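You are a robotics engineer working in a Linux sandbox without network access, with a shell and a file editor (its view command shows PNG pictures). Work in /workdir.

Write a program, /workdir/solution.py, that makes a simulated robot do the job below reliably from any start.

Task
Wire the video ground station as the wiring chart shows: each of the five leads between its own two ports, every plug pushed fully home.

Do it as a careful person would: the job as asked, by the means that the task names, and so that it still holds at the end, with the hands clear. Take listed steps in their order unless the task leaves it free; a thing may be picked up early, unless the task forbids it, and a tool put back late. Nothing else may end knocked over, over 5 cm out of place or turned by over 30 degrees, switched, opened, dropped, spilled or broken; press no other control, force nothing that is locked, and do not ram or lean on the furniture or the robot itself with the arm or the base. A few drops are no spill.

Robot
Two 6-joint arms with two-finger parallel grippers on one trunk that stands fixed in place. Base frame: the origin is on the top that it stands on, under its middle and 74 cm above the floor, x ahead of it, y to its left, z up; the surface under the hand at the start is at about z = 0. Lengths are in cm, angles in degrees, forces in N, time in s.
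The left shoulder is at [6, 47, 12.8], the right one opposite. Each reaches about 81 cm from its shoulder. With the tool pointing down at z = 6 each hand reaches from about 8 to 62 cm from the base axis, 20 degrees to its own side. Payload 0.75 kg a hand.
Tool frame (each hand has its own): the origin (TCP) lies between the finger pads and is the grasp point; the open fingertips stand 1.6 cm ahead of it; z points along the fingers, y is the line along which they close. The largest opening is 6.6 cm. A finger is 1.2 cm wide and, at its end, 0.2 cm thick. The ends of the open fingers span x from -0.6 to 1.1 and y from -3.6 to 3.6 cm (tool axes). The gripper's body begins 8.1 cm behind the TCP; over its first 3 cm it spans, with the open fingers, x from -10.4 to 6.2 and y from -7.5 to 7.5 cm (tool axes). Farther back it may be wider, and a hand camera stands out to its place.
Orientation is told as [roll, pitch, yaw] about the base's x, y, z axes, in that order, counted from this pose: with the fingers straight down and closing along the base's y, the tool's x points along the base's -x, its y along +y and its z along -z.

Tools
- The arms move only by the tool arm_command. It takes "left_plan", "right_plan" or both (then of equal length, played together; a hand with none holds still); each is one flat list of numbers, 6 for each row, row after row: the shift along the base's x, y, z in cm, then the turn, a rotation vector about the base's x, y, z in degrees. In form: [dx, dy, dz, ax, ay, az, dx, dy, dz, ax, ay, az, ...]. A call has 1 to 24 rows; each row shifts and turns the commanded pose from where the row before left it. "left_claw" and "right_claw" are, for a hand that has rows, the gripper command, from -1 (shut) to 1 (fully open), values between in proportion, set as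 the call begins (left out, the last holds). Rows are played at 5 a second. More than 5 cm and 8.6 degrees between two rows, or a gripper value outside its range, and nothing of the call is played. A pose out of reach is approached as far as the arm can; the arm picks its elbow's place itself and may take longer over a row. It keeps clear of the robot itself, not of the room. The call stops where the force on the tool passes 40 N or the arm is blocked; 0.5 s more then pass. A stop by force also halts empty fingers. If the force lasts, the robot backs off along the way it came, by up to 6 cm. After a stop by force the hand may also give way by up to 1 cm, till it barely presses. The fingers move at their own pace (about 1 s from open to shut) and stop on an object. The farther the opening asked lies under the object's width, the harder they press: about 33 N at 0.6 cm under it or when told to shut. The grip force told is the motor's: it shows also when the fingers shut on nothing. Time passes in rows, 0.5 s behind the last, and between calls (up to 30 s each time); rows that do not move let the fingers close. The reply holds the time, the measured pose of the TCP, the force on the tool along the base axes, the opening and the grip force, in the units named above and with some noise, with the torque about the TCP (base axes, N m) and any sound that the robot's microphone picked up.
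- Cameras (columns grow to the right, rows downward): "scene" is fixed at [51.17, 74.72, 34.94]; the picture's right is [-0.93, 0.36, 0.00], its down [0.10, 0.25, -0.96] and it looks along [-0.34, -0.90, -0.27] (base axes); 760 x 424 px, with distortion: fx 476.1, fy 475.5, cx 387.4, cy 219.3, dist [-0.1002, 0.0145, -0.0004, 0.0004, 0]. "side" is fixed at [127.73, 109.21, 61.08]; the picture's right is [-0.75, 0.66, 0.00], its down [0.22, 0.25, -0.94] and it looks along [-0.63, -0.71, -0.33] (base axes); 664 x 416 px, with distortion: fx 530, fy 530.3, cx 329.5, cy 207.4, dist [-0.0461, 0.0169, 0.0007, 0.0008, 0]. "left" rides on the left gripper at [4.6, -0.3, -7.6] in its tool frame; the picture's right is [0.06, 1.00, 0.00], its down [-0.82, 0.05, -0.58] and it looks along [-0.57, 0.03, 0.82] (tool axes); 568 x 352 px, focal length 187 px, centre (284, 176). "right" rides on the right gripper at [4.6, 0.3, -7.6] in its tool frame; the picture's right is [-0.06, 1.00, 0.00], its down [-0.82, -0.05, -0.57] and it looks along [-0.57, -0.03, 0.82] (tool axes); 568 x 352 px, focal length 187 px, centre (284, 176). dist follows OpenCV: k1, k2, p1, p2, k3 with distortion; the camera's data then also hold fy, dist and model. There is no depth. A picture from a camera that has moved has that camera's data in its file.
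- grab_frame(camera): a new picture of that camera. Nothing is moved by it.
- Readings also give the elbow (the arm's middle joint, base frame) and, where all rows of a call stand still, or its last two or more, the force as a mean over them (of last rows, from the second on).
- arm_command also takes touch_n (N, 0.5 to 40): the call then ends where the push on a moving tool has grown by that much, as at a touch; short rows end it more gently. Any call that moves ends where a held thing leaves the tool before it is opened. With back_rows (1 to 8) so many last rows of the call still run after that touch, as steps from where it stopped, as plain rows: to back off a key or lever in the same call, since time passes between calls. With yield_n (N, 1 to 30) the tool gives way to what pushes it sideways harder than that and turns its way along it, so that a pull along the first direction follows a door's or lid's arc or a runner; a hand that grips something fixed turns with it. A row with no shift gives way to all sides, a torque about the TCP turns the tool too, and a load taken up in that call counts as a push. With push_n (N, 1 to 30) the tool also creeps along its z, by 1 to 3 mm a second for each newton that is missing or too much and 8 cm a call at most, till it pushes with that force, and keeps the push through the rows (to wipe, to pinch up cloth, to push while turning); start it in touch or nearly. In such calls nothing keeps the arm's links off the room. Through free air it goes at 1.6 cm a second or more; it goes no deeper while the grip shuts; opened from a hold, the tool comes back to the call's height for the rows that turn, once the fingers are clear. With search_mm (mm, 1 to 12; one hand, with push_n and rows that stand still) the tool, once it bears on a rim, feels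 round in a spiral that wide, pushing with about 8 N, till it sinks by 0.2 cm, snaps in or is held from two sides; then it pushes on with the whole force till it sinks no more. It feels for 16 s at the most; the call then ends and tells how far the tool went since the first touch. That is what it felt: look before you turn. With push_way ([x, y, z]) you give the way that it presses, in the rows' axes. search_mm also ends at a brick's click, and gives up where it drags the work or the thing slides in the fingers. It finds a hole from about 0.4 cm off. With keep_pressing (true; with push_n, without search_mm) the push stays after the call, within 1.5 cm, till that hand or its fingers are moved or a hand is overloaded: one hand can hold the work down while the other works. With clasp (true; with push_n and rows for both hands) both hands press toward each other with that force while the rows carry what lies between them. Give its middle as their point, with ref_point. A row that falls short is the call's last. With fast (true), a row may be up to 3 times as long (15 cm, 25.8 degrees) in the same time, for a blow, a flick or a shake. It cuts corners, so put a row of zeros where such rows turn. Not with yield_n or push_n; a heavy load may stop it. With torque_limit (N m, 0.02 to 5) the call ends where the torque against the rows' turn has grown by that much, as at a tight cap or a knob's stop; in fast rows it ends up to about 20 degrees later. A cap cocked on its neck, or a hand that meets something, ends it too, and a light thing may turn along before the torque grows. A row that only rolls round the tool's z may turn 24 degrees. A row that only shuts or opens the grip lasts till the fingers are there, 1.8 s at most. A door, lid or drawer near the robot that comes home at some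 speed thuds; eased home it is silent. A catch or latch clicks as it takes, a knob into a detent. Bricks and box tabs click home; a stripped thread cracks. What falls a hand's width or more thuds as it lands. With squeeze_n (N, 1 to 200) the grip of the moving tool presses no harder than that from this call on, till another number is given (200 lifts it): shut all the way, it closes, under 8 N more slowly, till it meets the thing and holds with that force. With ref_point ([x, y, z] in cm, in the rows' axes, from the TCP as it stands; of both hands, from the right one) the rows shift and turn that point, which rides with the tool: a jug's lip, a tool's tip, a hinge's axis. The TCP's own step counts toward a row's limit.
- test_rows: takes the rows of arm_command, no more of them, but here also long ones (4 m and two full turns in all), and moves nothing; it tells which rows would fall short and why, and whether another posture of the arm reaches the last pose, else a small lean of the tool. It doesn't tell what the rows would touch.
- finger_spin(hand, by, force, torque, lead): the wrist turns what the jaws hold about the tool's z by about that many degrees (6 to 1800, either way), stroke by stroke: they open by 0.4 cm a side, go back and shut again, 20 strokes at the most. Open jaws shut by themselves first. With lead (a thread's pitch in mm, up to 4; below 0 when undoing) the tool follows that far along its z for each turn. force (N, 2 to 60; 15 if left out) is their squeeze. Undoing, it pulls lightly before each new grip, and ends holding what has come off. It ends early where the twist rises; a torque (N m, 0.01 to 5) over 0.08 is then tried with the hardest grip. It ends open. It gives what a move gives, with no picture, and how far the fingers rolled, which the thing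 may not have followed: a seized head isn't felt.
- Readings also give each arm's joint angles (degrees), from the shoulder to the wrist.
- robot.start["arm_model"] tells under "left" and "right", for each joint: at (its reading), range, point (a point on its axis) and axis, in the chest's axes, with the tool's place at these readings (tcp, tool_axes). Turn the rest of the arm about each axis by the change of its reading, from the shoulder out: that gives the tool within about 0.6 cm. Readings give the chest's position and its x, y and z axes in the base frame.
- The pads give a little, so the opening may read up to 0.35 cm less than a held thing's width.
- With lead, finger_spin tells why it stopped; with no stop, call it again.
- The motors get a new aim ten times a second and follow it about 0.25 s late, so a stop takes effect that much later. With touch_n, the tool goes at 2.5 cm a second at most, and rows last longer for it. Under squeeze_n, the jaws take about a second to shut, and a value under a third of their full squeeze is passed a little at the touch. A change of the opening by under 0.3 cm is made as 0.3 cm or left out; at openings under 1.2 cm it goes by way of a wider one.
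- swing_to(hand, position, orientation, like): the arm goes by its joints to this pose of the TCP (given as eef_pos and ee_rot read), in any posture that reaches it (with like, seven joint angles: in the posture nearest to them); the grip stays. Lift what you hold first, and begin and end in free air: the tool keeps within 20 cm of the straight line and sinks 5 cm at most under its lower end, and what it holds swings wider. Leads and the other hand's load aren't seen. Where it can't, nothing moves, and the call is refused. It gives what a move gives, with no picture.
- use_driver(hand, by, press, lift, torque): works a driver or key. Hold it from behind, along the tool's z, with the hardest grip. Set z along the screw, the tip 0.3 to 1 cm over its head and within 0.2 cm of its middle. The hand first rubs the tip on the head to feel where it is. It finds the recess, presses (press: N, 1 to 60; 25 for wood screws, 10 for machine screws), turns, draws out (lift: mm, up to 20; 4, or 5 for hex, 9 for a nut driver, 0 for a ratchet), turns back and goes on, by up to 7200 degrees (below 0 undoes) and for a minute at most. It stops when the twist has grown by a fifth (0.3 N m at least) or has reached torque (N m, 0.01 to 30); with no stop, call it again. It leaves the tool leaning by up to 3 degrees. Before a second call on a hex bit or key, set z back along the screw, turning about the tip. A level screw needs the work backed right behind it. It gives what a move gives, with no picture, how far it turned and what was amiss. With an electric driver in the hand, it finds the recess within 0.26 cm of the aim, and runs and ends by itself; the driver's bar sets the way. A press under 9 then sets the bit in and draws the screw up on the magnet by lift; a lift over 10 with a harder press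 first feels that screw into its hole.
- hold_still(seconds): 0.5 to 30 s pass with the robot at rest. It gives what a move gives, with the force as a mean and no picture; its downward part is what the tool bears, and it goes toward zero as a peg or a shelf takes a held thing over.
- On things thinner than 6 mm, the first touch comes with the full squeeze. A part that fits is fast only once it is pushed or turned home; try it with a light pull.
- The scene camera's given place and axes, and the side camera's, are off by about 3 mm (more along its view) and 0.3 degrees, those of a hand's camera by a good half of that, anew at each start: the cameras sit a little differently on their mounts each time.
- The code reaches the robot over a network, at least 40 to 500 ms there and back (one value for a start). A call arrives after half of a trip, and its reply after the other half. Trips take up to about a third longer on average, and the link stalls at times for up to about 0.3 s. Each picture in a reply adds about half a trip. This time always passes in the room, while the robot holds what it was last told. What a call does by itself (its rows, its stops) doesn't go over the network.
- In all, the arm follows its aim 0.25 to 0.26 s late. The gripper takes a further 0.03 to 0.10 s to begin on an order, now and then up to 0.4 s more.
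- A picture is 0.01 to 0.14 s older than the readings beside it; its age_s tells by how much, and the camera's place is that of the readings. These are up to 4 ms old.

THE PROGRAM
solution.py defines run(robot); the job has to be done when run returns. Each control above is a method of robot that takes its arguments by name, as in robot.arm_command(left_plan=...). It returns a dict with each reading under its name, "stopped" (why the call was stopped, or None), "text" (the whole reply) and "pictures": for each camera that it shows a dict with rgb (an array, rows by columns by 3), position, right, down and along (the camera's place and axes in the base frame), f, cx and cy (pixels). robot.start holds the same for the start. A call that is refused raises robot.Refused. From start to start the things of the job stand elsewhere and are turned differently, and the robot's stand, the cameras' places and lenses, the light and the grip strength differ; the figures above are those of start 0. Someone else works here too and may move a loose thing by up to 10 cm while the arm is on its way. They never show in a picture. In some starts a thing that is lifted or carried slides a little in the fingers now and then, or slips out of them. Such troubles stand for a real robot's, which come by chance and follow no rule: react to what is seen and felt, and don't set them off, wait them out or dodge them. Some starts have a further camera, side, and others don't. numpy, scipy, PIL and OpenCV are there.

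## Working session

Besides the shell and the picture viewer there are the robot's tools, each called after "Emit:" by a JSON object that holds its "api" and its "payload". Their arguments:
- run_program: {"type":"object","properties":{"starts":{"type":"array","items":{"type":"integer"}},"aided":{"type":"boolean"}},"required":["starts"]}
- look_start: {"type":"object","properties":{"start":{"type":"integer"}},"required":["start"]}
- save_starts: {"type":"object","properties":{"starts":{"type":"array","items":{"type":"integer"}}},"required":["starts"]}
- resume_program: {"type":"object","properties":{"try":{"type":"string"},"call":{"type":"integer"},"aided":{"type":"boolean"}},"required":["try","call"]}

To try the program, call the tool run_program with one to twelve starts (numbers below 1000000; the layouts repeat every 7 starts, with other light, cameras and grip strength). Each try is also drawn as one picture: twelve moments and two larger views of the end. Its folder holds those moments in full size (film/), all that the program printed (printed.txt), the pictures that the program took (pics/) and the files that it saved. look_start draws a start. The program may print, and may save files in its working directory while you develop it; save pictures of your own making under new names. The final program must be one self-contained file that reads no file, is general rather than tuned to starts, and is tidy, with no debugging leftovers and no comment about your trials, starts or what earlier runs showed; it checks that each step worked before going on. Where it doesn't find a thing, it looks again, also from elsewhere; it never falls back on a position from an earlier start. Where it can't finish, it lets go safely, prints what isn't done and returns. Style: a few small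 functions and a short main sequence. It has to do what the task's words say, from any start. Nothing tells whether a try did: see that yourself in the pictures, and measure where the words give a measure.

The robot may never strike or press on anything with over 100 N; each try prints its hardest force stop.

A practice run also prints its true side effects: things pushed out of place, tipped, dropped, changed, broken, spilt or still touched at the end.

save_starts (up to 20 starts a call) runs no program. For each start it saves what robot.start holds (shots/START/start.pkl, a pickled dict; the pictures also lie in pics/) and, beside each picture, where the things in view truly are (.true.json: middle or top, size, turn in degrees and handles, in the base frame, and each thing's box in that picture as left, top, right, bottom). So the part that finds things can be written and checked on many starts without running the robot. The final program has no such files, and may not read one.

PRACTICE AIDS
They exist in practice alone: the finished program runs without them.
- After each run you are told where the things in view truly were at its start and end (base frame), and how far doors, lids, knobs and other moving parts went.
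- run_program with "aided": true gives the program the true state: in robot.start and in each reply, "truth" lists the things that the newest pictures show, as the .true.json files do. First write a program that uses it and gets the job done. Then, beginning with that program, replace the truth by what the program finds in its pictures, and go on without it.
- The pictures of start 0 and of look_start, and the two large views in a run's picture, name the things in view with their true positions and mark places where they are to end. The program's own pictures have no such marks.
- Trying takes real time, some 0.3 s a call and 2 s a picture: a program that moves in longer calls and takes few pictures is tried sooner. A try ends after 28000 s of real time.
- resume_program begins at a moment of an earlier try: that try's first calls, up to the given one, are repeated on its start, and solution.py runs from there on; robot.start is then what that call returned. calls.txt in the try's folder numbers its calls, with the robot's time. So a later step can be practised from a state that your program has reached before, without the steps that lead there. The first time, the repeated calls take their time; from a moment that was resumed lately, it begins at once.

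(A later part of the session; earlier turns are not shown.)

Emit:
{"api": "resume_program", "payload": {"try": "010_start11", "call": 52, "aided": true}}

```text
start 11: the program ran to its end; ended at 102 s after 32 calls; force stops 0; side effects: station white lead b is still touched; picture: runs/011_start11/film.png
truly, at the start (base frame, cm): blue lead middle [28.8, -26.5, 0.3]; blue plug middle [17.7, -27.3, 0.6], turned 78.0 degrees; blue plug middle [18.9, -21.3, 0.6], turned 78.0 degrees; red lead middle [35.3, -11.0, 0.3]; red plug middle [26.9, -18.3, 0.6], turned 114.0 degrees; red plug middle [24.3, -12.6, 0.6], turned 114.0 degrees; white lead middle [31.7, 2.5, 0.2]; white plug middle [24.1, -5.6, 0.5], turned 121.0 degrees; white plug middle [21.0, -0.3, 0.5], turned 121.0 degrees; yellow lead middle [34.2, 13.9, 0.3]; yellow plug middle [25.2, 6.9, 0.6], turned 112.0 degrees; yellow plug middle [22.9, 12.7, 0.6], turned 112.0 degrees; green lead middle [27.9, 26.7, 0.3]; green plug middle [16.9, 25.3, 0.6], turned 81.0 degrees; green plug middle [17.8, 31.4, 0.6], turned 81.0 degrees
truly, at the end (base frame, cm): blue lead middle [28.8, -26.5, 0.3]; blue plug middle [17.7, -27.3, 0.6], turned 78.0 degrees; blue plug middle [18.9, -21.3, 0.6], turned 78.0 degrees; red lead middle [35.3, -11.0, 0.3]; red plug middle [26.9, -18.3, 0.6], turned 114.0 degrees; red plug middle [24.3, -12.6, 0.6], turned 114.0 degrees; white lead middle [28.3, 4.3, 1.4]; white plug middle [24.1, -5.6, 0.5], turned 122.0 degrees; white plug middle [14.3, 5.4, 3.8], turned 91.0 degrees; yellow lead middle [34.2, 13.9, 0.3]; yellow plug middle [25.2, 6.9, 0.6], turned 112.0 degrees; yellow plug middle [22.9, 12.7, 0.6], turned 112.0 degrees; green lead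 middle [27.9, 26.7, 0.3]; green plug middle [16.9, 25.3, 0.6], turned 81.0 degrees; green plug middle [17.8, 31.4, 0.6], turned 81.0 degrees; wiring chart middle [-18.4, 14.0, 13.3], turned 89.0 degrees
.2 -0. ] F [18.6 -5.3 -6. ] e [ 5.3  0.2  0.2  2.   0.9 -0.4]  
#13 y cmd [16.   7.1  0. ] at [0.59 0.01 0.05] rot [ 0.   0.2 -0. ] F [14.4  4.1 -8.6] e [ 5.5  0.3 -0.   2.2  0.6 -0.4]  
#14 y cmd [16.   1.1  0. ] at [0.58 0.01 0.05] rot [-0.1  0.2 -0.1] F [16.7 -4.8 -8.1] e [ 5.1  0.3  0.4  1.8  1.3 -0.4]  
#15 y cmd [16.  -1.9  0. ] at [0.59 0.   0.05] rot [-0.2  0.2  0.1] F [ 17.7 -11.3  -8.2] e [ 4.9  0.4  0.5  1.5  1.7 -0.7]  
#16 y cmd [16.  -4.9  0. ] at [ 0.6  -0.03  0.08] rot [-0.3  0.2  0.1] F [ 16.3 -10.5  -8.2] e [ 4.7  0.4  0.7  1.2  2.  -0.7]  
#17 y cmd [16.   1.1  0. ] at [ 0.61 -0.03  0.09] rot [-0.3  0.2  0.1] F [16.7 -5.  -7.4] e [ 5.1  0.3  0.4  1.8  1.2 -0.7]  
#18    flex off [ 0.06  0.03 -0.05] twist [-0.11  0.05 -0.02] [([14.4, 5.5, 3.7], 91.0, 1)]
#19 z cmd [16.   1.1  3. ] at [ 0.61 -0.02  0.08] rot [-0.2  0.2  0.1] F [15.1 -3.7 -9.9] e [ 5.1  0.1  0.2  2.   1.3 -0.7]  
#20 z cmd [16.   1.1  6. ] at [ 0.61 -0.01  0.09] rot [-0.2  0.2  0. ] F [ 17.5  -4.9 -11.9] e [ 5.  -0.2  0.1  2.2  1.4 -0.7]  
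#21 z cmd [16.   1.1  0. ] at [ 0.61 -0.01  0.09] rot [-0.2  0.2  0. ] F [16.8 -6.3 -7. ] e [ 5.   0.3  0.4  1.8  1.1 -0.7]  
#22 z cmd [16.   1.1 -3. ] at [ 0.62 -0.01  0.09] rot [-0.2  0.2 -0. ] F [17.2 -7.9 -2.9] e [ 5.   0.6  0.5  1.6  1.1 -0.6]  
#23 z cmd [16.   1.1 -6. ] at [ 0.62 -0.01  0.09] rot [-0.2  0.2 -0. ] F [16.  -6.4 -1.3] e [ 5.   0.9  0.7  1.4  1.  -0.6]  
#24 z cmd [16.   1.1  0. ] at [ 0.62 -0.01  0.09] rot [-0.2  0.2 -0. ] F [18.4 -5.9 -7.7] e [ 5.   0.4  0.4  1.8  1.2 -0.6]  
#25    flex off [ 0.05  0.05 -0.02] twist [-0.07 -0.   -0.09] [([14.4, 5.5, 3.7], 91.0, 2)]
#26 yaw cmd [16.   1.1  0. ] at [ 0.62 -0.02  0.1 ] rot [-0.2  0.3  0.1] F [19.8 -9.  -2.2] e [ 4.9  0.2  0.8  2.1  0.8 -0.2]  
#27 yaw cmd [16.   1.1  0. ] at [ 0.62 -0.02  0.09] rot [-0.2  0.4  0.8] F [20.1 -8.7 -2.9] e [ 4.8  0.1  1.   2.4  0.6 -0.2]  
#28 yaw cmd [16.   1.1  0. ] at [ 0.63 -0.03  0.11] rot [0.1 0.5 0.3] F [ 12.8  -2.1 -12.8] e [ 5.   0.8 -0.2  1.8  1.8 -0.7]  
#29 yaw cmd [16.   1.1  0. ] at [ 0.68 -0.07  0.29] rot [-0.1  0.2 -0.4] F [ 11.7   1.6 -10.5] e [ 5.1  0.9 -0.3  1.6  1.5 -1. ]  
#30 yaw cmd [16.   1.1  0. ] at [ 0.7  -0.08  0.3 ] rot [-0.2  0.3 -1. ] F [ 11.3   0.8 -10.2] e [ 5.   1.1 -0.5  1.5  1.8 -1.4]  
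#31 yaw cmd [16.   1.1  0. ] at [ 0.7  -0.07  0.3 ] rot [-0.2  0.3 -1. ] F [18.2 -6.7 -1.9] e [ 4.8  0.3  0.8  2.1  0.5 -0.3]  
#32    flex off [ 0.06  0.02 -0.03] twist [-0.11 -0.01  0.03] [([14.3, 5.4, 3.8], 91.0, 6)]
```

Emit:
{"api": "resume_program", "payload": {"try": "010_start7", "call": 53, "aided": true}}

```text
start 7: the program ran to its end; ended at 121 s after 32 calls; force stops 0; side effects: station white lead b is still touched; picture: runs/012_start7/film.png
truly, at the start (base frame, cm): blue lead middle [30.3, -34.7, 0.3]; blue plug middle [19.2, -34.2, 0.6], turned 71.0 degrees; blue plug middle [21.2, -28.3, 0.6], turned 71.0 degrees; red lead middle [41.6, -6.5, -0.1]; red plug middle [30.6, -8.9, 0.7], turned 85.0 degrees; red plug middle [31.5, -0.6, 1.0], turned 74.0 degrees; white lead middle [33.2, -4.2, 0.2]; white plug middle [22.2, -4.8, 0.5], turned 78.0 degrees; white plug middle [23.4, 1.2, 0.5], turned 75.0 degrees; yellow lead middle [31.0, 12.8, 0.3]; yellow plug middle [20.1, 9.4, 0.6], turned 92.0 degrees; yellow plug middle [20.0, 15.6, 0.6], turned 92.0 degrees; green lead middle [38.6, 25.2, 0.2]; green plug middle [29.5, 18.8, 0.6], turned 109.0 degrees; green plug middle [27.5, 24.7, 0.6], turned 109.0 degrees
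truly, at the end (base frame, cm): blue lead middle [30.3, -34.7, 0.3]; blue plug middle [19.2, -34.2, 0.6], turned 71.0 degrees; blue plug middle [21.2, -28.3, 0.6], turned 71.0 degrees; red lead middle [41.7, -6.3, -0.1]; red plug middle [30.6, -8.9, 0.6], turned 85.0 degrees; red plug middle [32.4, 1.8, 0.6], turned 59.0 degrees; white lead middle [28.1, 3.2, 2.0]; white plug middle [21.8, -4.6, 0.5], turned 105.0 degrees; white plug middle [14.3, 5.4, 4.0], turned 90.0 degrees; yellow lead middle [31.0, 12.8, 0.3]; yellow plug middle [20.1, 9.4, 0.6], turned 92.0 degrees; yellow plug middle [20.0, 15.6, 0.6], turned 92.0 degrees; green lead middle [38.6, 25.2, 0.2]; green plug middle [29.5, 18.8, 0.6], turned 109.0 degrees; green plug middle [27.5, 24.7, 0.6], turned 109.0 degrees; wiring chart middle [-20.2, 0.8, 13.3], turned 84.0 degrees
14.6, 5.4, 3.6], 91.0, 0)]
#12 y cmd [16.  3.  0.] at [ 0.29 -0.17  0.01] rot [-0.2  0.2  0.4] F [15.   2.3 -9.1] e [ 5.4  0.4 -0.2  2.2  1.1 -0.3]  
#13 y cmd [16.  6.  0.] at [ 0.3  -0.16  0.01] rot [-0.   0.2  0.1] F [16.7  2.  -6.5] e [ 5.6  0.4 -0.4  2.5  0.7  0.1]  
#14 y cmd [16.  0.  0.] at [ 0.32 -0.16  0.01] rot [ 0.1  0.2 -0. ] F [17.5 -7.1 -7.5] e [ 5.1  0.5 -0.1  1.9  1.5  0.1]  
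#15 y cmd [16. -3.  0.] at [ 0.33 -0.18  0.03] rot [-0.3  0.2  0.4] F [15.  -6.2 -8.9] e [ 4.9  0.5  0.1  1.6  1.8 -0.3]  
#16 y cmd [16. -6.  0.] at [ 0.35 -0.18  0.06] rot [-0.3  0.1  0.5] F [ 16.7 -10.   -7.9] e [ 4.7  0.6  0.3  1.4  2.1 -0.5]  
#17 y cmd [16.  0.  0.] at [ 0.38 -0.19  0.07] rot [-0.2  0.1  0.1] F [16.5 -6.4 -7.9] e [ 5.1  0.5 -0.   1.8  1.3 -0.1]  
#18    flex off [-0.01 -0.13  0.02] twist [-0.15  0.11  0.01] [([14.5, 5.5, 3.7], 91.0, 2)]
#19 z cmd [16.  0.  3.] at [ 0.41 -0.19  0.09] rot [-0.1  0.1  0.1] F [15.3 -3.4 -9.5] e [ 5.   0.3 -0.2  2.   1.5 -0. ]  
#20 z cmd [16.  0.  6.] at [ 0.43 -0.19  0.14] rot [-0.2 -0.  -0. ] F [ 14.6  -1.6 -10.2] e [ 5.   0.  -0.2  2.2  1.5 -0.1]  
#21 z cmd [16.  0.  0.] at [ 0.43 -0.19  0.16] rot [-0.2 -0.  -0. ] F [15.6 -2.2 -6.2] e [ 5.   0.6  0.1  1.8  1.1 -0.1]  
#22 z cmd [16.  0. -3.] at [ 0.46 -0.2   0.15] rot [-0.1  0.  -0.2] F [17.8 -6.5  0.7] e [5.  0.8 0.1 1.6 1.  0.1]  
#23 z cmd [16.  0. -6.] at [ 0.47 -0.19  0.15] rot [-0.   0.  -0.1] F [15.7 -3.1  0.7] e [5.  1.1 0.2 1.3 0.9 0.1]  
#24 z cmd [16.  0.  0.] at [ 0.48 -0.18  0.16] rot [-0.   0.  -0.1] F [17.1 -5.1 -5.8] e [ 5.   0.6 -0.   1.7  1.2  0.1]  
#25    flex off [-0.01 -0.13  0.01] twist [-0.09  0.14 -0.01] [([14.4, 5.4, 3.8], 91.0, 4)]
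#26 yaw cmd [16.  0.  0.] at [ 0.49 -0.19  0.16] rot [-0.   0.1  0.2] F [20.  -6.5 -2.4] e [4.9 0.4 0.2 2.  0.9 0.4]  
#27 yaw cmd [16.  0.  0.] at [ 0.5  -0.17  0.15] rot [0.  0.2 1. ] F [18.  -6.9 -3.2] e [4.7 0.5 0.3 2.2 1.  0.3]  
#28 yaw cmd [16.  0.  0.] at [ 0.56 -0.18  0.3 ] rot [0.  0.1 0.5] F [11.9  2.6 -7.9] e [ 5.   1.1 -0.4  1.6  1.5 -0.5]  
#29 yaw cmd [16.  0.  0.] at [ 0.56 -0.2   0.42] rot [ 0.2 -0.1 -0.8] F [ 9.8  4.4 -7.6] e [ 5.   1.1 -0.4  1.4  1.4 -0.1]  
#30 yaw cmd [16.  0.  0.] at [ 0.56 -0.22  0.42] rot [ 0.4  0.2 -1.6] F [11.3  4.2 -6.1] e [ 5.   1.4 -0.8  1.5  1.7 -0.2]  
#31 yaw cmd [16.  0.  0.] at [ 0.56 -0.21  0.42] rot [ 0.3  0.2 -1.4] F [17.1 -3.4  0.2] e [4.7 0.8 0.3 2.1 0.6 0.8]  
#32    flex off [-0.04 -0.14  0.01] twist [-0.11  0.12 -0.01] [([14.3, 5.4, 4.0], 90.0, 10)]
```

```bash
cd /workdir && ls && cat build.sh && wc -l src/* && cat src/b_motion.py
```

```text
base0.py
build.sh
dev.py
jm.py
jm2.py
jm3.py
jm4.py
jm5.py
leans.py
leans2.py
loc.py
mkbench.py
mont.py
off.py
old
pic.py
pics
pl.py
plt.py
plug.py
runs
seg.py
shots
snaps.py
solution.py
src
start0
t1.py
t10.py
t11.py
t12.py
t13.py
t14.py
t15.py
t16.py
t17.py
t18.py
t19.py
t2.py
t20.py
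t3.py
t4.py
t5.py
t6.py
t7.py
t8.py
t9.py
v
views.pkl
#!/bin/bash
cd /workdir
if [ "$1" = final ]; then cat src/a_vision.py src/b_motion.py src/c_job.py | grep -v '#DBG$' > solution.py
else cat src/a_vision.py src/b_motion.py src/c_job.py src/dbg.py $2 > solution.py; fi
python -c "exec(open('solution.py').read())" && wc -l solution.py
  385 src/a_vision.py
  165 src/b_motion.py
  318 src/c_job.py
   52 src/dbg.py
   75 src/x1.py
    9 src/x2.py
 1004 total


# ---------------------------------------------------------------- the hands

DOWN = np.diag([-1.0, 1, -1])
WIDEST = 6.6
FINGERTIPS = np.array([0.5, 0, 1.6])    # in the tool's frame
HULL = [(x, y, z) for z, half, span in ((-8.1, 7.5, (-10.4, 6.2)), (-3, 3.5, (-1, 2)))
        for x in np.linspace(*span, 5) for y in np.linspace(-half, half, 5)]
STILL = np.zeros(6)
JOINTS = [0, 1, 3, 4, 5, 6]             # those of the readings that move
STIFFNESS = np.array([1.25, 4.5, 4.5, 1.25, 1.25, 0.4])     # theirs, in N m per degree


def leaning(heading, tilt, place):
    """A tool pose whose fingers lean toward the heading, with the camera behind them."""
    return Pose(about(Z, heading) @ about(Y, -tilt) @ DOWN, np.array(place, float))


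def heading_of(tool):
    return bearing(tool.R[:, 1]) - 90


def step_between(start, end):
    """The row that leads from one pose to another."""
    return np.r_[end.p - start.p, np.degrees(turn_of(end.R @ start.R.T))]


class Arm:
    """The geometry of an arm whose joints give way like springs."""

    def __init__(self, model):
        self.at, self.points, axes = (np.array(model[key], float)[JOINTS] for key in ("at", "point", "axis"))
        self.axes = axes / np.linalg.norm(axes, axis=1)[:, None]
        self.tcp = np.array(model["tcp"], float)

    def links(self, angles):
        pose = Pose(np.eye(3), np.zeros(3))
        for axis, point, angle in zip(self.axes, self.points, angles - self.at):
            pose = pose @ Pose(about(axis, angle), point - about(axis, angle) @ point)
            yield pose

    def tool(self, angles):
        return list(self.links(angles))[-1] @ Pose(np.eye(3), self.tcp)

    def turns(self, angles, row, force):
        """How far to turn the joints' aims so that the tool makes that step and presses that much harder."""
        links, tcp = list(self.links(angles)), self.tool(angles).p
        axes = np.array([link.R @ axis for link, axis in zip(links, self.axes)])
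        levers = np.cross(axes, [tcp - link(point) for link, point in zip(links, self.points)])
        return np.linalg.solve(np.c_[np.radians(levers), axes].T, row) + levers @ force / 100 / STIFFNESS


class Hand:
    """One arm, steered by where its camera finds it on the mat."""

    def __init__(self, robot, side):
        self.robot, self.side, self.sign = robot, side, 1 if side == "left" else -1
        self.arm = Arm(robot.start["arm_model"][side])
        self.take(robot.start)
        self.mount = self.read.inverse() @ View(robot.start["pictures"][side]).pose
        self.twist, self.offset = np.eye(3), np.zeros(3)
        self.grid = self.ports = self.partner = None
        self.parked = False

    def take(self, reply):
        angles = Rotation.from_euler("xyz", reply[self.side + "_ee_rot"], degrees=True)
        self.read = Pose(angles.as_matrix() @ DOWN, np.array(reply[self.side + "_eef_pos"], float))
        self.joints = np.array(reply[self.side + "_joint angles"], float)[JOINTS]
        self.opening = reply[self.side + "_opening"]
        self.force = np.array(reply[self.side + "_contact_force"], float)
        self.stopped, self.heard = reply.get("stopped"), str(reply.get("heard"))

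    @property
    def pose(self):
        return Pose(self.twist @ self.read.R, self.read.p + self.offset)

    @property
    def front(self):
        return max(port.p[0] for port in self.ports.values())

    def look(self):
        view = View(self.robot.grab_frame(camera=self.side)["pictures"][self.side])
        view.pose = self.pose @ self.mount
        self.grid = locate(view, self.grid)
        true = view.pose @ self.mount.inverse()
        self.twist, self.offset = true.R @ self.read.R.T, true.p - self.read.p
        note("look", self.robot.n, view.supports[:2], "tcp", true.p, "twist", np.degrees(turn_of(self.twist)), "off", self.offset)  #DBG
        return view

    def play(self, rows, **options):
        if self.parked:
            self.partner.park()
            self.parked = False
        for first in range(0, len(rows), 24):
            plan = {self.side + "_plan": [float(n) for n in np.ravel(rows[first:first + 24])]}
            self.take(self.robot.arm_command(**plan, **options))
            if self.stopped:
                return

    def follow(self, path, pace=2.5, rest=0, **options):
        """Plays the steps from each pose of the path to the next."""
        rows = []
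        for start, end in zip(path, path[1:]):
            step = step_between(start, end)
            count = int(max(np.linalg.norm(step[:3]) / pace, np.linalg.norm(step[3:]) / 8)) + 1
            rows += [step / count] * count
        self.play(rows + [STILL] * rest, **options)

    def move(self, *path, **options):
        self.follow((self.pose, *path), **options)

    def wrist(self, heading):
        """The heading, counted so that it has no jump within the wrist's range."""
        return wrapped(self.sign * heading - 300) + 300

    def over(self, pose, height):
        """A path to the pose that keeps at that height on the way and turns as the wrist's range allows."""
        first, last = (end.shifted(max(height - end.p[2], 0) * Z) for end in (self.pose, pose))
        wrist = [self.wrist(heading_of(end)) for end in (first, last)]
        if abs(wrist[1] - wrist[0]) > 90:
            return first, leaning(self.sign * np.mean(wrist), 0, (first.p + last.p) / 2 + 3 * Z), last, pose
        return (pose,) if np.linalg.norm((last.p - first.p)[:2]) < 1 else (first, last, pose)

    def look_from(self, pose):
        self.move(*self.over(pose, 8), rest=1)
        return self.look()

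    def reaches(self, pose):
        """Whether the hand gets there from above, with some reach to spare."""
        self.partner.park()
        path = (self.pose, *self.over(pose, 8), pose.shifted(-1.5 * self.sign * Y))
        rows = [step_between(start, end) for start, end in zip(path, path[1:])]
        reply = self.robot.test_rows(**{self.side + "_plan": [float(n) for n in np.ravel(rows)]})
        note("test", self.side, pose.p, heading_of(pose) % 360, reply["text"][:200].replace("\n", " | "))  #DBG
        return "fall short" not in reply["text"]

    def clears(self, pose):
        """Whether the gripper keeps off the devices, their aerials and the screen."""
        x, y, z = np.transpose(pose(HULL) - [self.front, np.mean([port.p[1] for port in self.ports.values()]), 0])
        return np.all(z > np.select([(x > 1) | (abs(y) > 28.5), (x > -2.5) | (abs(y) < 10)], [0, 8.5], 15.5))

    def grip(self, opening):
        self.play([STILL] * 2, **{self.side + "_claw": 2 * min(opening, WIDEST) / WIDEST - 1})

    def lower(self, pose):
        """Sinks to the pose, or to just where the fingers touch."""
        self.move(pose.shifted(0.8 * Z), pace=0.4, touch_n=12)
        idle = self.force[2]
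        for _ in range(14):
            if self.stopped or self.force[2] - idle > 4:
                return self.play([np.r_[0.1 * Z, 0, 0, 0]])
            short = pose.p - self.pose.p
            if short[2] > 0:
                return
            self.play([np.r_[short[:2] * 0.5 * (short[2] < -0.5), -0.13, 0, 0, 0]])

    def swing_clear(self):
        self.take(self.robot.swing_to(hand=self.side, position=[28, 36 * self.sign, 22], orientation=[0, 0, 180]))
        self.parked = True

    def park(self):
        if not self.parked:
            self.move(*self.over(leaning(180, 0, [28, 36 * self.sign, 22]), 12), pace=4)
            self.parked = True
```

```bash
cd /workdir && cat src/c_job.py
```

```text
# ---------------------------------------------------------------- finding things

Seat = namedtuple("Seat", "plug home")      # a plug that is seen in a port, and whether it is fully in


def survey(hand):
    """Finds the ports as this hand's camera sees them, from farther back if need be."""
    for back in (0, 3, 6):
        try:
            hand.grid = None
            hand.look_from(leaning(180, 0, [26 + back, 14 * hand.sign, 13 + back / 2]))
            spots = [(20, 24, 9), (18, 18, 7), (20, 12, 9), (18, 6, 7), (20, 0, 9)]
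            hand.ports = find_ports([hand.look_from(leaning(180, 25, [x + back, y * hand.sign, z])) for x, y, z in spots])
            note("port", hand.ports["hub 5 V"].p - np.r_[hand.grid, 0])  #DBG
            return
        except Trouble as trouble:
            print(f"{hand.side} hand: {trouble}")
    raise Trouble("the station is not found")


def agree(hands):
    """Shifts the hands' frames to their mean, so that a place means the same to both."""
    middles = [hand.ports["hub 12 V"].p * [1, 1, 0] for hand in hands]
    for hand, middle in zip(hands, middles):
        shift = np.mean(middles, axis=0) - middle
        hand.grid, hand.offset = hand.grid + shift[:2], hand.offset + shift
        hand.ports = {name: port.shifted(shift) for name, port in hand.ports.items()}


def hand_for(hands, y):
    """The hand on that side; in the middle, the one that is at work."""
    return max(hands, key=lambda hand: hand.sign * y - 6 * hand.parked)


def search(hands, lead, around, count):
    """Looks over the table, from around that y outward, till so many loose plugs of the lead are seen."""
    spots = [(x, y) for x in (9, 17, 24) for y in (-38, -26, -14, 0, 14, 26, 38) if x < 24 or y]
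    found = []
    for done, (x, y) in enumerate(sorted(spots, key=lambda spot: spot[0] + abs(spot[1] - around))):
        hand = hand_for(hands, y)
        if hand.opening < 4:
            hand.grip(WIDEST)
        view = hand.look_from(leaning(180, 15, [hand.front + x, y, 12]))
        for plug in find_plugs(view, lead, hand.front):
            if all(np.linalg.norm(plug.p - other.p) > 2.5 for other in found):
                found.append(plug)
        if len(found) >= (count if done < 4 else 1):
            break
    return found[:count]


def close_look(hand, lead, near):
    """The pose of the plug that lies about there, seen from close above."""
    heading = 180 + np.clip(wrapped(bearing(near.R[:, 0]) - 180), -15, 15)
    view = hand.look_from(leaning(heading, 20, [max(near.p[0], hand.front + 4), near.p[1], 7]))
    plugs = [plug for plug in find_plugs(view, lead, hand.front) if np.linalg.norm(plug.p - near.p) < 3.5]
    if not plugs:
        raise Trouble("the plug is not where it was seen")
    return refit(view, lead, min(plugs, key=lambda plug: np.linalg.norm(plug.p - near.p)))


def refit(view, lead, guess):
    """The plug's pose in a near view: flat on the mat, unless it is clearly propped up."""
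    mask = tint(view, lead)
    loose, match = fit_plug(view, mask, lead, guess, LOOSE)
    note("refit", match, _desc(loose), _true(lead, loose))  #DBG
    if match < 0.4:
        raise Trouble("the plug is not where it was seen")
    if abs(loose.R[2, 0]) > 0.08 or loose.p[2] - lead.height / 2 > 0.033 * np.linalg.norm(loose.p - view.pose.p):
        return loose
    flat = Pose(about(Z, bearing(loose.R[:, 0])), np.r_[loose.p[:2], lead.height / 2])
    return fit_plug(view, mask, lead, flat, LYING)[0]


def at_port(hands, lead, name):
    """How the lead's plug sits in that port, or None if none shows there from two places."""
    hand = hand_for(hands, 2 * hands[0].ports[name].p[1])
    home = hand.ports[name] @ ahead(-BODY / 2)
    for above in ([1.5, 0, 4.5], [3, hand.sign, 6]):
        view = hand.look_from(leaning(180, 25, home.p + above))
        mask = tint(view, lead)
        fits = [fit_plug(view, mask, lead, home @ ahead(-out), (0.01, 0.03, 0.03, 0.5, 0.1, 0.04)) for out in (0, 0.6)]
        plug, match = max(fits, key=lambda fit: fit[1])
        note("at_port", name, match, (home.inverse() @ plug).p, _desc(plug), _true(lead, plug))  #DBG
        if match > 0.35:
            return Seat(plug, (home.inverse() @ plug).p[0] > -0.2)
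    return None


# ---------------------------------------------------------------- handling a plug

Grip = namedtuple("Grip", "plug fitted")    # in the tool's frame: the plug as taken, and its outline's free fit
Hold = namedtuple("Hold", "swerve tilt")    # the hand's turn from the plug's heading, and its lean
HOLDS = [Hold(swerve, 30) for swerve in (0, 15, -15, 30, -30)]      # these serve for plugging in
MAKESHIFTS = [Hold(swerve, 5) for swerve in (0, 180, 30, -30, 150, 210)]    # these only for laying it elsewhere


def straddling(lead, plug, hold):
    """The tool pose with the fingertips beside the plug, down to its underside."""
    tips = plug([0.1, 0, 0]) + (0.6 * np.sin(np.radians(hold.tilt)) - lead.height / 2) * Z
    return leaning(bearing(plug.R[:, 0]) + hold.swerve, hold.tilt, tips) @ Pose(np.eye(3), -FINGERTIPS)


def choose_hold(hands, lead, plug, name):
    """The hand and hold to take the plug with, and whether they also bring it into the port."""
    y = hands[0].ports[name].p[1]
    near, far = sorted(hands, key=lambda hand: -hand.sign * (4 * y + plug.p[1]))
    holds = HOLDS if plug.R[0, 0] < 0.2 else []
    choices = [(hand, hold, hand.sign * y > -4.5 and hold in HOLDS)
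               for hand in (near, far) for hold in holds + MAKESHIFTS]
    for hand, hold, direct in sorted(choices, key=lambda choice: not choice[2]):
        pose = straddling(lead, plug, hold)
        twist = hand.wrist(heading_of(pose)) - hand.wrist(180 if hold.swerve < 90 else 0)   # what the cord would get
        if abs(twist) < 185 and hand.clears(pose) and hand.reaches(pose):
            return hand, hold, direct
    raise Trouble("the plug lies out of reach")


def pick(hand, lead, plug, hold):
    """Takes the plug and measures how it sits in the fingers."""
    hand.grip(lead.width + 1.1 + 0.03 * abs(wrapped(hold.swerve, 180)))
    plug = refit(hand.look_from(straddling(lead, plug, hold).shifted(3.5 * Z)), lead, plug)
    plug = refit(hand.look_from(straddling(lead, plug, hold).shifted(1.7 * Z)), lead, plug)
    goal = straddling(lead, plug, hold)
    hand.lower(goal.shifted(-0.3 * Z))
    if hand.pose.p[2] > goal.p[2] + 0.3:    # a finger stands on something that lies beside the plug
        hand.grip(lead.width + 0.3)
        hand.lower(goal.shifted(-0.3 * Z))
    note("bottom", step_between(goal, hand.pose))  #DBG
    hand.grip(0)
    if not -0.3 < hand.opening - lead.width < 0.1:
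        raise Trouble("the fingers did not close on the plug alone")
    view = hand.look()
    aside = (plug.inverse() @ hand.pose)(FINGERTIPS)[1]
    aligned = about(Z, wrapped(heading_of(hand.pose) - bearing(plug.R[:, 0]), 180)) @ plug.R
    plug = refit(view, lead, Pose(aligned, plug(aside * Y)))
    note("held", _desc(plug), _true(lead, plug))  #DBG
    fitted = fit_plug(view, tint(view, lead), lead, plug, LOOSE)[0]
    return Grip(hand.pose.inverse() @ plug, hand.pose.inverse() @ fitted)


def holds_plug(hand, lead):
    return hand.opening > lead.width - 0.5


def find_tip(hand, lead, grip):
    """The pose of the plug's tip in the tool's frame: as it was taken, unless it is seen to have slid."""
    view = hand.look()
    if not holds_plug(hand, lead):
        raise Trouble("the plug slipped out")
    mask, length = tint(view, lead), ahead(BODY / 2 + lead.pin)
    slides = ((0, 0), (0.2, 0), (-0.2, 0), (0, 0.4), (0, -0.4))
    fits = [fit_plug(view, mask, lead, (hand.pose @ grip.fitted).nudged([0, a, 0, x, 0, 0]), LOOSE) for a, x in slides]
    fitted, match = max(fits, key=lambda fit: fit[1] + 0.05 * (fit is fits[0]))
    taken = grip.plug @ length
    tip = hand.pose.inverse() @ fitted @ grip.fitted.inverse() @ taken
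    slid = taken.inverse() @ tip
    note("find_tip", np.array([f[1] for f in fits]), slid.p, np.degrees(turn_of(slid.R)), _desc(hand.pose @ grip.plug), _true(lead, hand.pose @ grip.plug))  #DBG
    if match < 0.35 or np.linalg.norm(turn_of(slid.R)) > 0.35:
        raise Trouble("the plug has shifted in the fingers")
    return tip if np.linalg.norm(slid.p) > 0.13 or np.linalg.norm(turn_of(slid.R)) > 0.05 else taken


def line_up(hand, tip, port):
    """Brings the tip before the port, always by the same slanting stroke, so that the joints' friction repeats."""
    goal = port @ ahead(-0.5) @ tip.inverse()
    if not hand.clears(goal.shifted(-1.5 * X)):
        raise Trouble("the plug has shifted in the fingers")
    for _ in range(6):
        miss = hand.pose(tip.p) - goal(tip.p)
        note("miss", miss, step_between(goal, hand.pose)[3:])  #DBG
        if np.abs(miss) @ [0.2, 1, 1] < 0.12:
            return
        end = goal.shifted(0.3 * miss.clip(-0.2, 0.2))
        hand.move(end.shifted([1.3, -hand.sign, -0.9]), end, pace=0.5, rest=1)


def lean_on(hand, tip, port, way):
    """Pushes (way 1) or pulls (-1) the plug straight, harder as long as it sticks, till it snaps in or is out."""
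    start, joints = hand.pose, hand.joints
    aim, force, before = joints, np.zeros(3), -way * np.inf
    for count in range(30):
        at = (port.inverse() @ hand.pose @ tip).p
        note("lean", at, np.degrees(turn_of((port.inverse() @ hand.pose @ tip).R)), hand.force, force)  #DBG
        gained, before = way * (at[0] - before), at[0]
        aside = at[1:] - at[1:].clip(-0.04, 0.04)
        stuck = count > 2 and gained < 0.1 and (np.abs(aside).max() < 0.1 or count % 3 == 0)
        harder = stuck * (2 if force[0] < 18 else 10)
        change = np.r_[way * harder, (force[1:] - 10 * aside).clip(-6, 6) - force[1:]]
        force += change
        if abs(force[0]) > (28 if at[0] > 0.12 else 12) or way < 0 and at[0] < -0.4:
            break
        step = way * (gained if force[0] else 0.25) * port.R[:, 0]
        last, aim = aim, aim + hand.arm.turns(hand.joints, np.r_[step, 0, 0, 0], port.R @ change)
        hand.follow([hand.arm.tool(last), hand.arm.tool(aim)], rest=1)
        if hand.stopped or "snap" in hand.heard:
            break
    snapped = "snap" in hand.heard
    note("leaned", (port.inverse() @ hand.pose @ tip).p, hand.force, force[0], snapped, hand.stopped)  #DBG
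    if not hand.stopped:
        eased = joints + hand.arm.turns(joints, step_between(start, hand.pose), np.zeros(3))
        hand.follow([hand.arm.tool(aim), hand.arm.tool(eased)], pace=1.2, rest=1)
    return snapped


def insert(hand, lead, grip, port):
    """Carries the held plug to the port, unless it hangs there already, and pushes it in."""
    if np.linalg.norm(hand.pose(grip.plug(BODY / 2 * X)) - port.p) > 1.2:
        hand.move(*hand.over(port @ ahead(-3 - lead.pin - BODY / 2) @ grip.plug.inverse(), 7.5), pace=1.5, rest=1)
        if hand.stopped:
            raise Trouble("the plug did not get to the port")
    for higher in (0, 0, 0.15, -0.15):
        aim = port.shifted(higher * Z)
        for _ in range(2):
            tip = find_tip(hand, lead, grip)
            if (port.inverse() @ hand.pose @ tip).p[0] < 0.1:
                line_up(hand, tip, aim)
        if lean_on(hand, tip, aim, 1):
            return
        tip = find_tip(hand, lead, grip)
        note("depth", (port.inverse() @ hand.pose @ tip).p)  #DBG
        if (port.inverse() @ hand.pose @ tip).p[0] > 0.7:   # deep enough to stay there, for a look and a new hold
            return
        lean_on(hand, tip, aim, -1)
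    raise Trouble("the plug does not go in")


def set_down(hand, lead, grip, y):
    """Lays the held plug on the mat, pointing at the station."""
    pose = Pose(about(Z, 180), np.array([hand.front + 9, y, lead.height / 2])) @ grip.plug.inverse()
    hand.move(hand.pose.shifted([1.5, 0, 0.5]))
    hand.move(*hand.over(pose.shifted(2.5 * Z), 7), pace=1.5)
    hand.lower(pose)


def connect(hands, lead, plug, name):
    """Takes the plug and pushes it into that port, or else lays it down where it is easier to take."""
    hand, hold, direct = choose_hold(hands, lead, plug, name)
    if plug.p[2] < 2:
        plug = close_look(hand, lead, plug)
        hand, hold, direct = choose_hold(hands, lead, plug, name)
    port, grip = hand.ports[name], None
    note("HOLD", hand.side, hold, direct)  #DBG
    try:
        grip = pick(hand, lead, plug, hold)
        if not direct:
            raise Trouble("the plug needs another hold")
        insert(hand, lead, grip, port)
    except Trouble:
        if grip and holds_plug(hand, lead):
            set_down(hand, lead, grip, hand.sign * np.clip(hand.sign * port.p[1], -2, 25))
        raise
    finally:
        hand.grip(lead.width + 1.1)
        hand.move(hand.pose.shifted([0.5, 0, 4]), pace=1)


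# ---------------------------------------------------------------- the job

def pair_up(plugs, ys):
    """The loose plug and the free port to do next: left to left, right to right, and away from the other plug."""
    if len(plugs) == 1:
        return plugs[0], min(ys, key=lambda name: abs(ys[name] - plugs[0].p[1]))
    plugs, names = sorted(plugs, key=lambda plug: plug.p[1]), sorted(ys, key=ys.get)
    first = max((0, 1), key=lambda k: abs(ys[names[k]] - plugs[1 - k].p[1]))
    return plugs[first], names[first]


def wire(hands, colour, seats):
    """Plugs the lead into both of its ports; seats holds what was last seen at each port."""
    lead = LEADS[colour]
    around = 1.3 * np.mean([hands[0].ports[name].p[1] for name in lead.ports])
    for _ in range(7):
        short = [name for name in lead.ports if seats[name] and not seats[name].home]
        free = {name: hands[0].ports[name].p[1] for name in lead.ports if not seats[name]}
        if short:
            plug, name = seats[short[0]].plug, short[0]
        elif free and (plugs := search(hands, lead, around, len(free))):
            plug, name = pair_up(plugs, free)
            around = np.mean([plug.p[1] for plug in plugs])
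        else:
            return
        note("JOB", colour, name, _desc(plug), _true(lead, plug))  #DBG
        try:
            connect(hands, lead, plug, name)
        except Trouble as trouble:
            print(f"{colour} lead, {name}: {trouble}")
        seats[name] = at_port(hands, lead, name)


def undone(seats):
    return [name for name, seat in seats.items() if not (seat and seat.home)]


def run(robot):
    hands = left, right = Hand(robot, "left"), Hand(robot, "right")
    left.partner, right.partner = right, left
    leads = {name: lead for name in reversed(PANEL) for lead in LEADS.values() if name in lead.ports}
    seats = dict.fromkeys(leads)
    try:
        for hand in hands:
            hand.swing_clear()
        for hand in hands:
            survey(hand)
        agree(hands)
        for _ in range(2):
            for colour in LEADS:
                wire(hands, colour, seats)
            seats = {name: at_port(hands, lead, name) for name, lead in leads.items()}
            if not undone(seats):
                break
    except (Trouble, robot.Refused) as trouble:
        print(trouble)
    for hand in hands:
        hand.park()
    print("Not pushed home: " + ", ".join(undone(seats)) if undone(seats) else "All five leads are wired.")
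```

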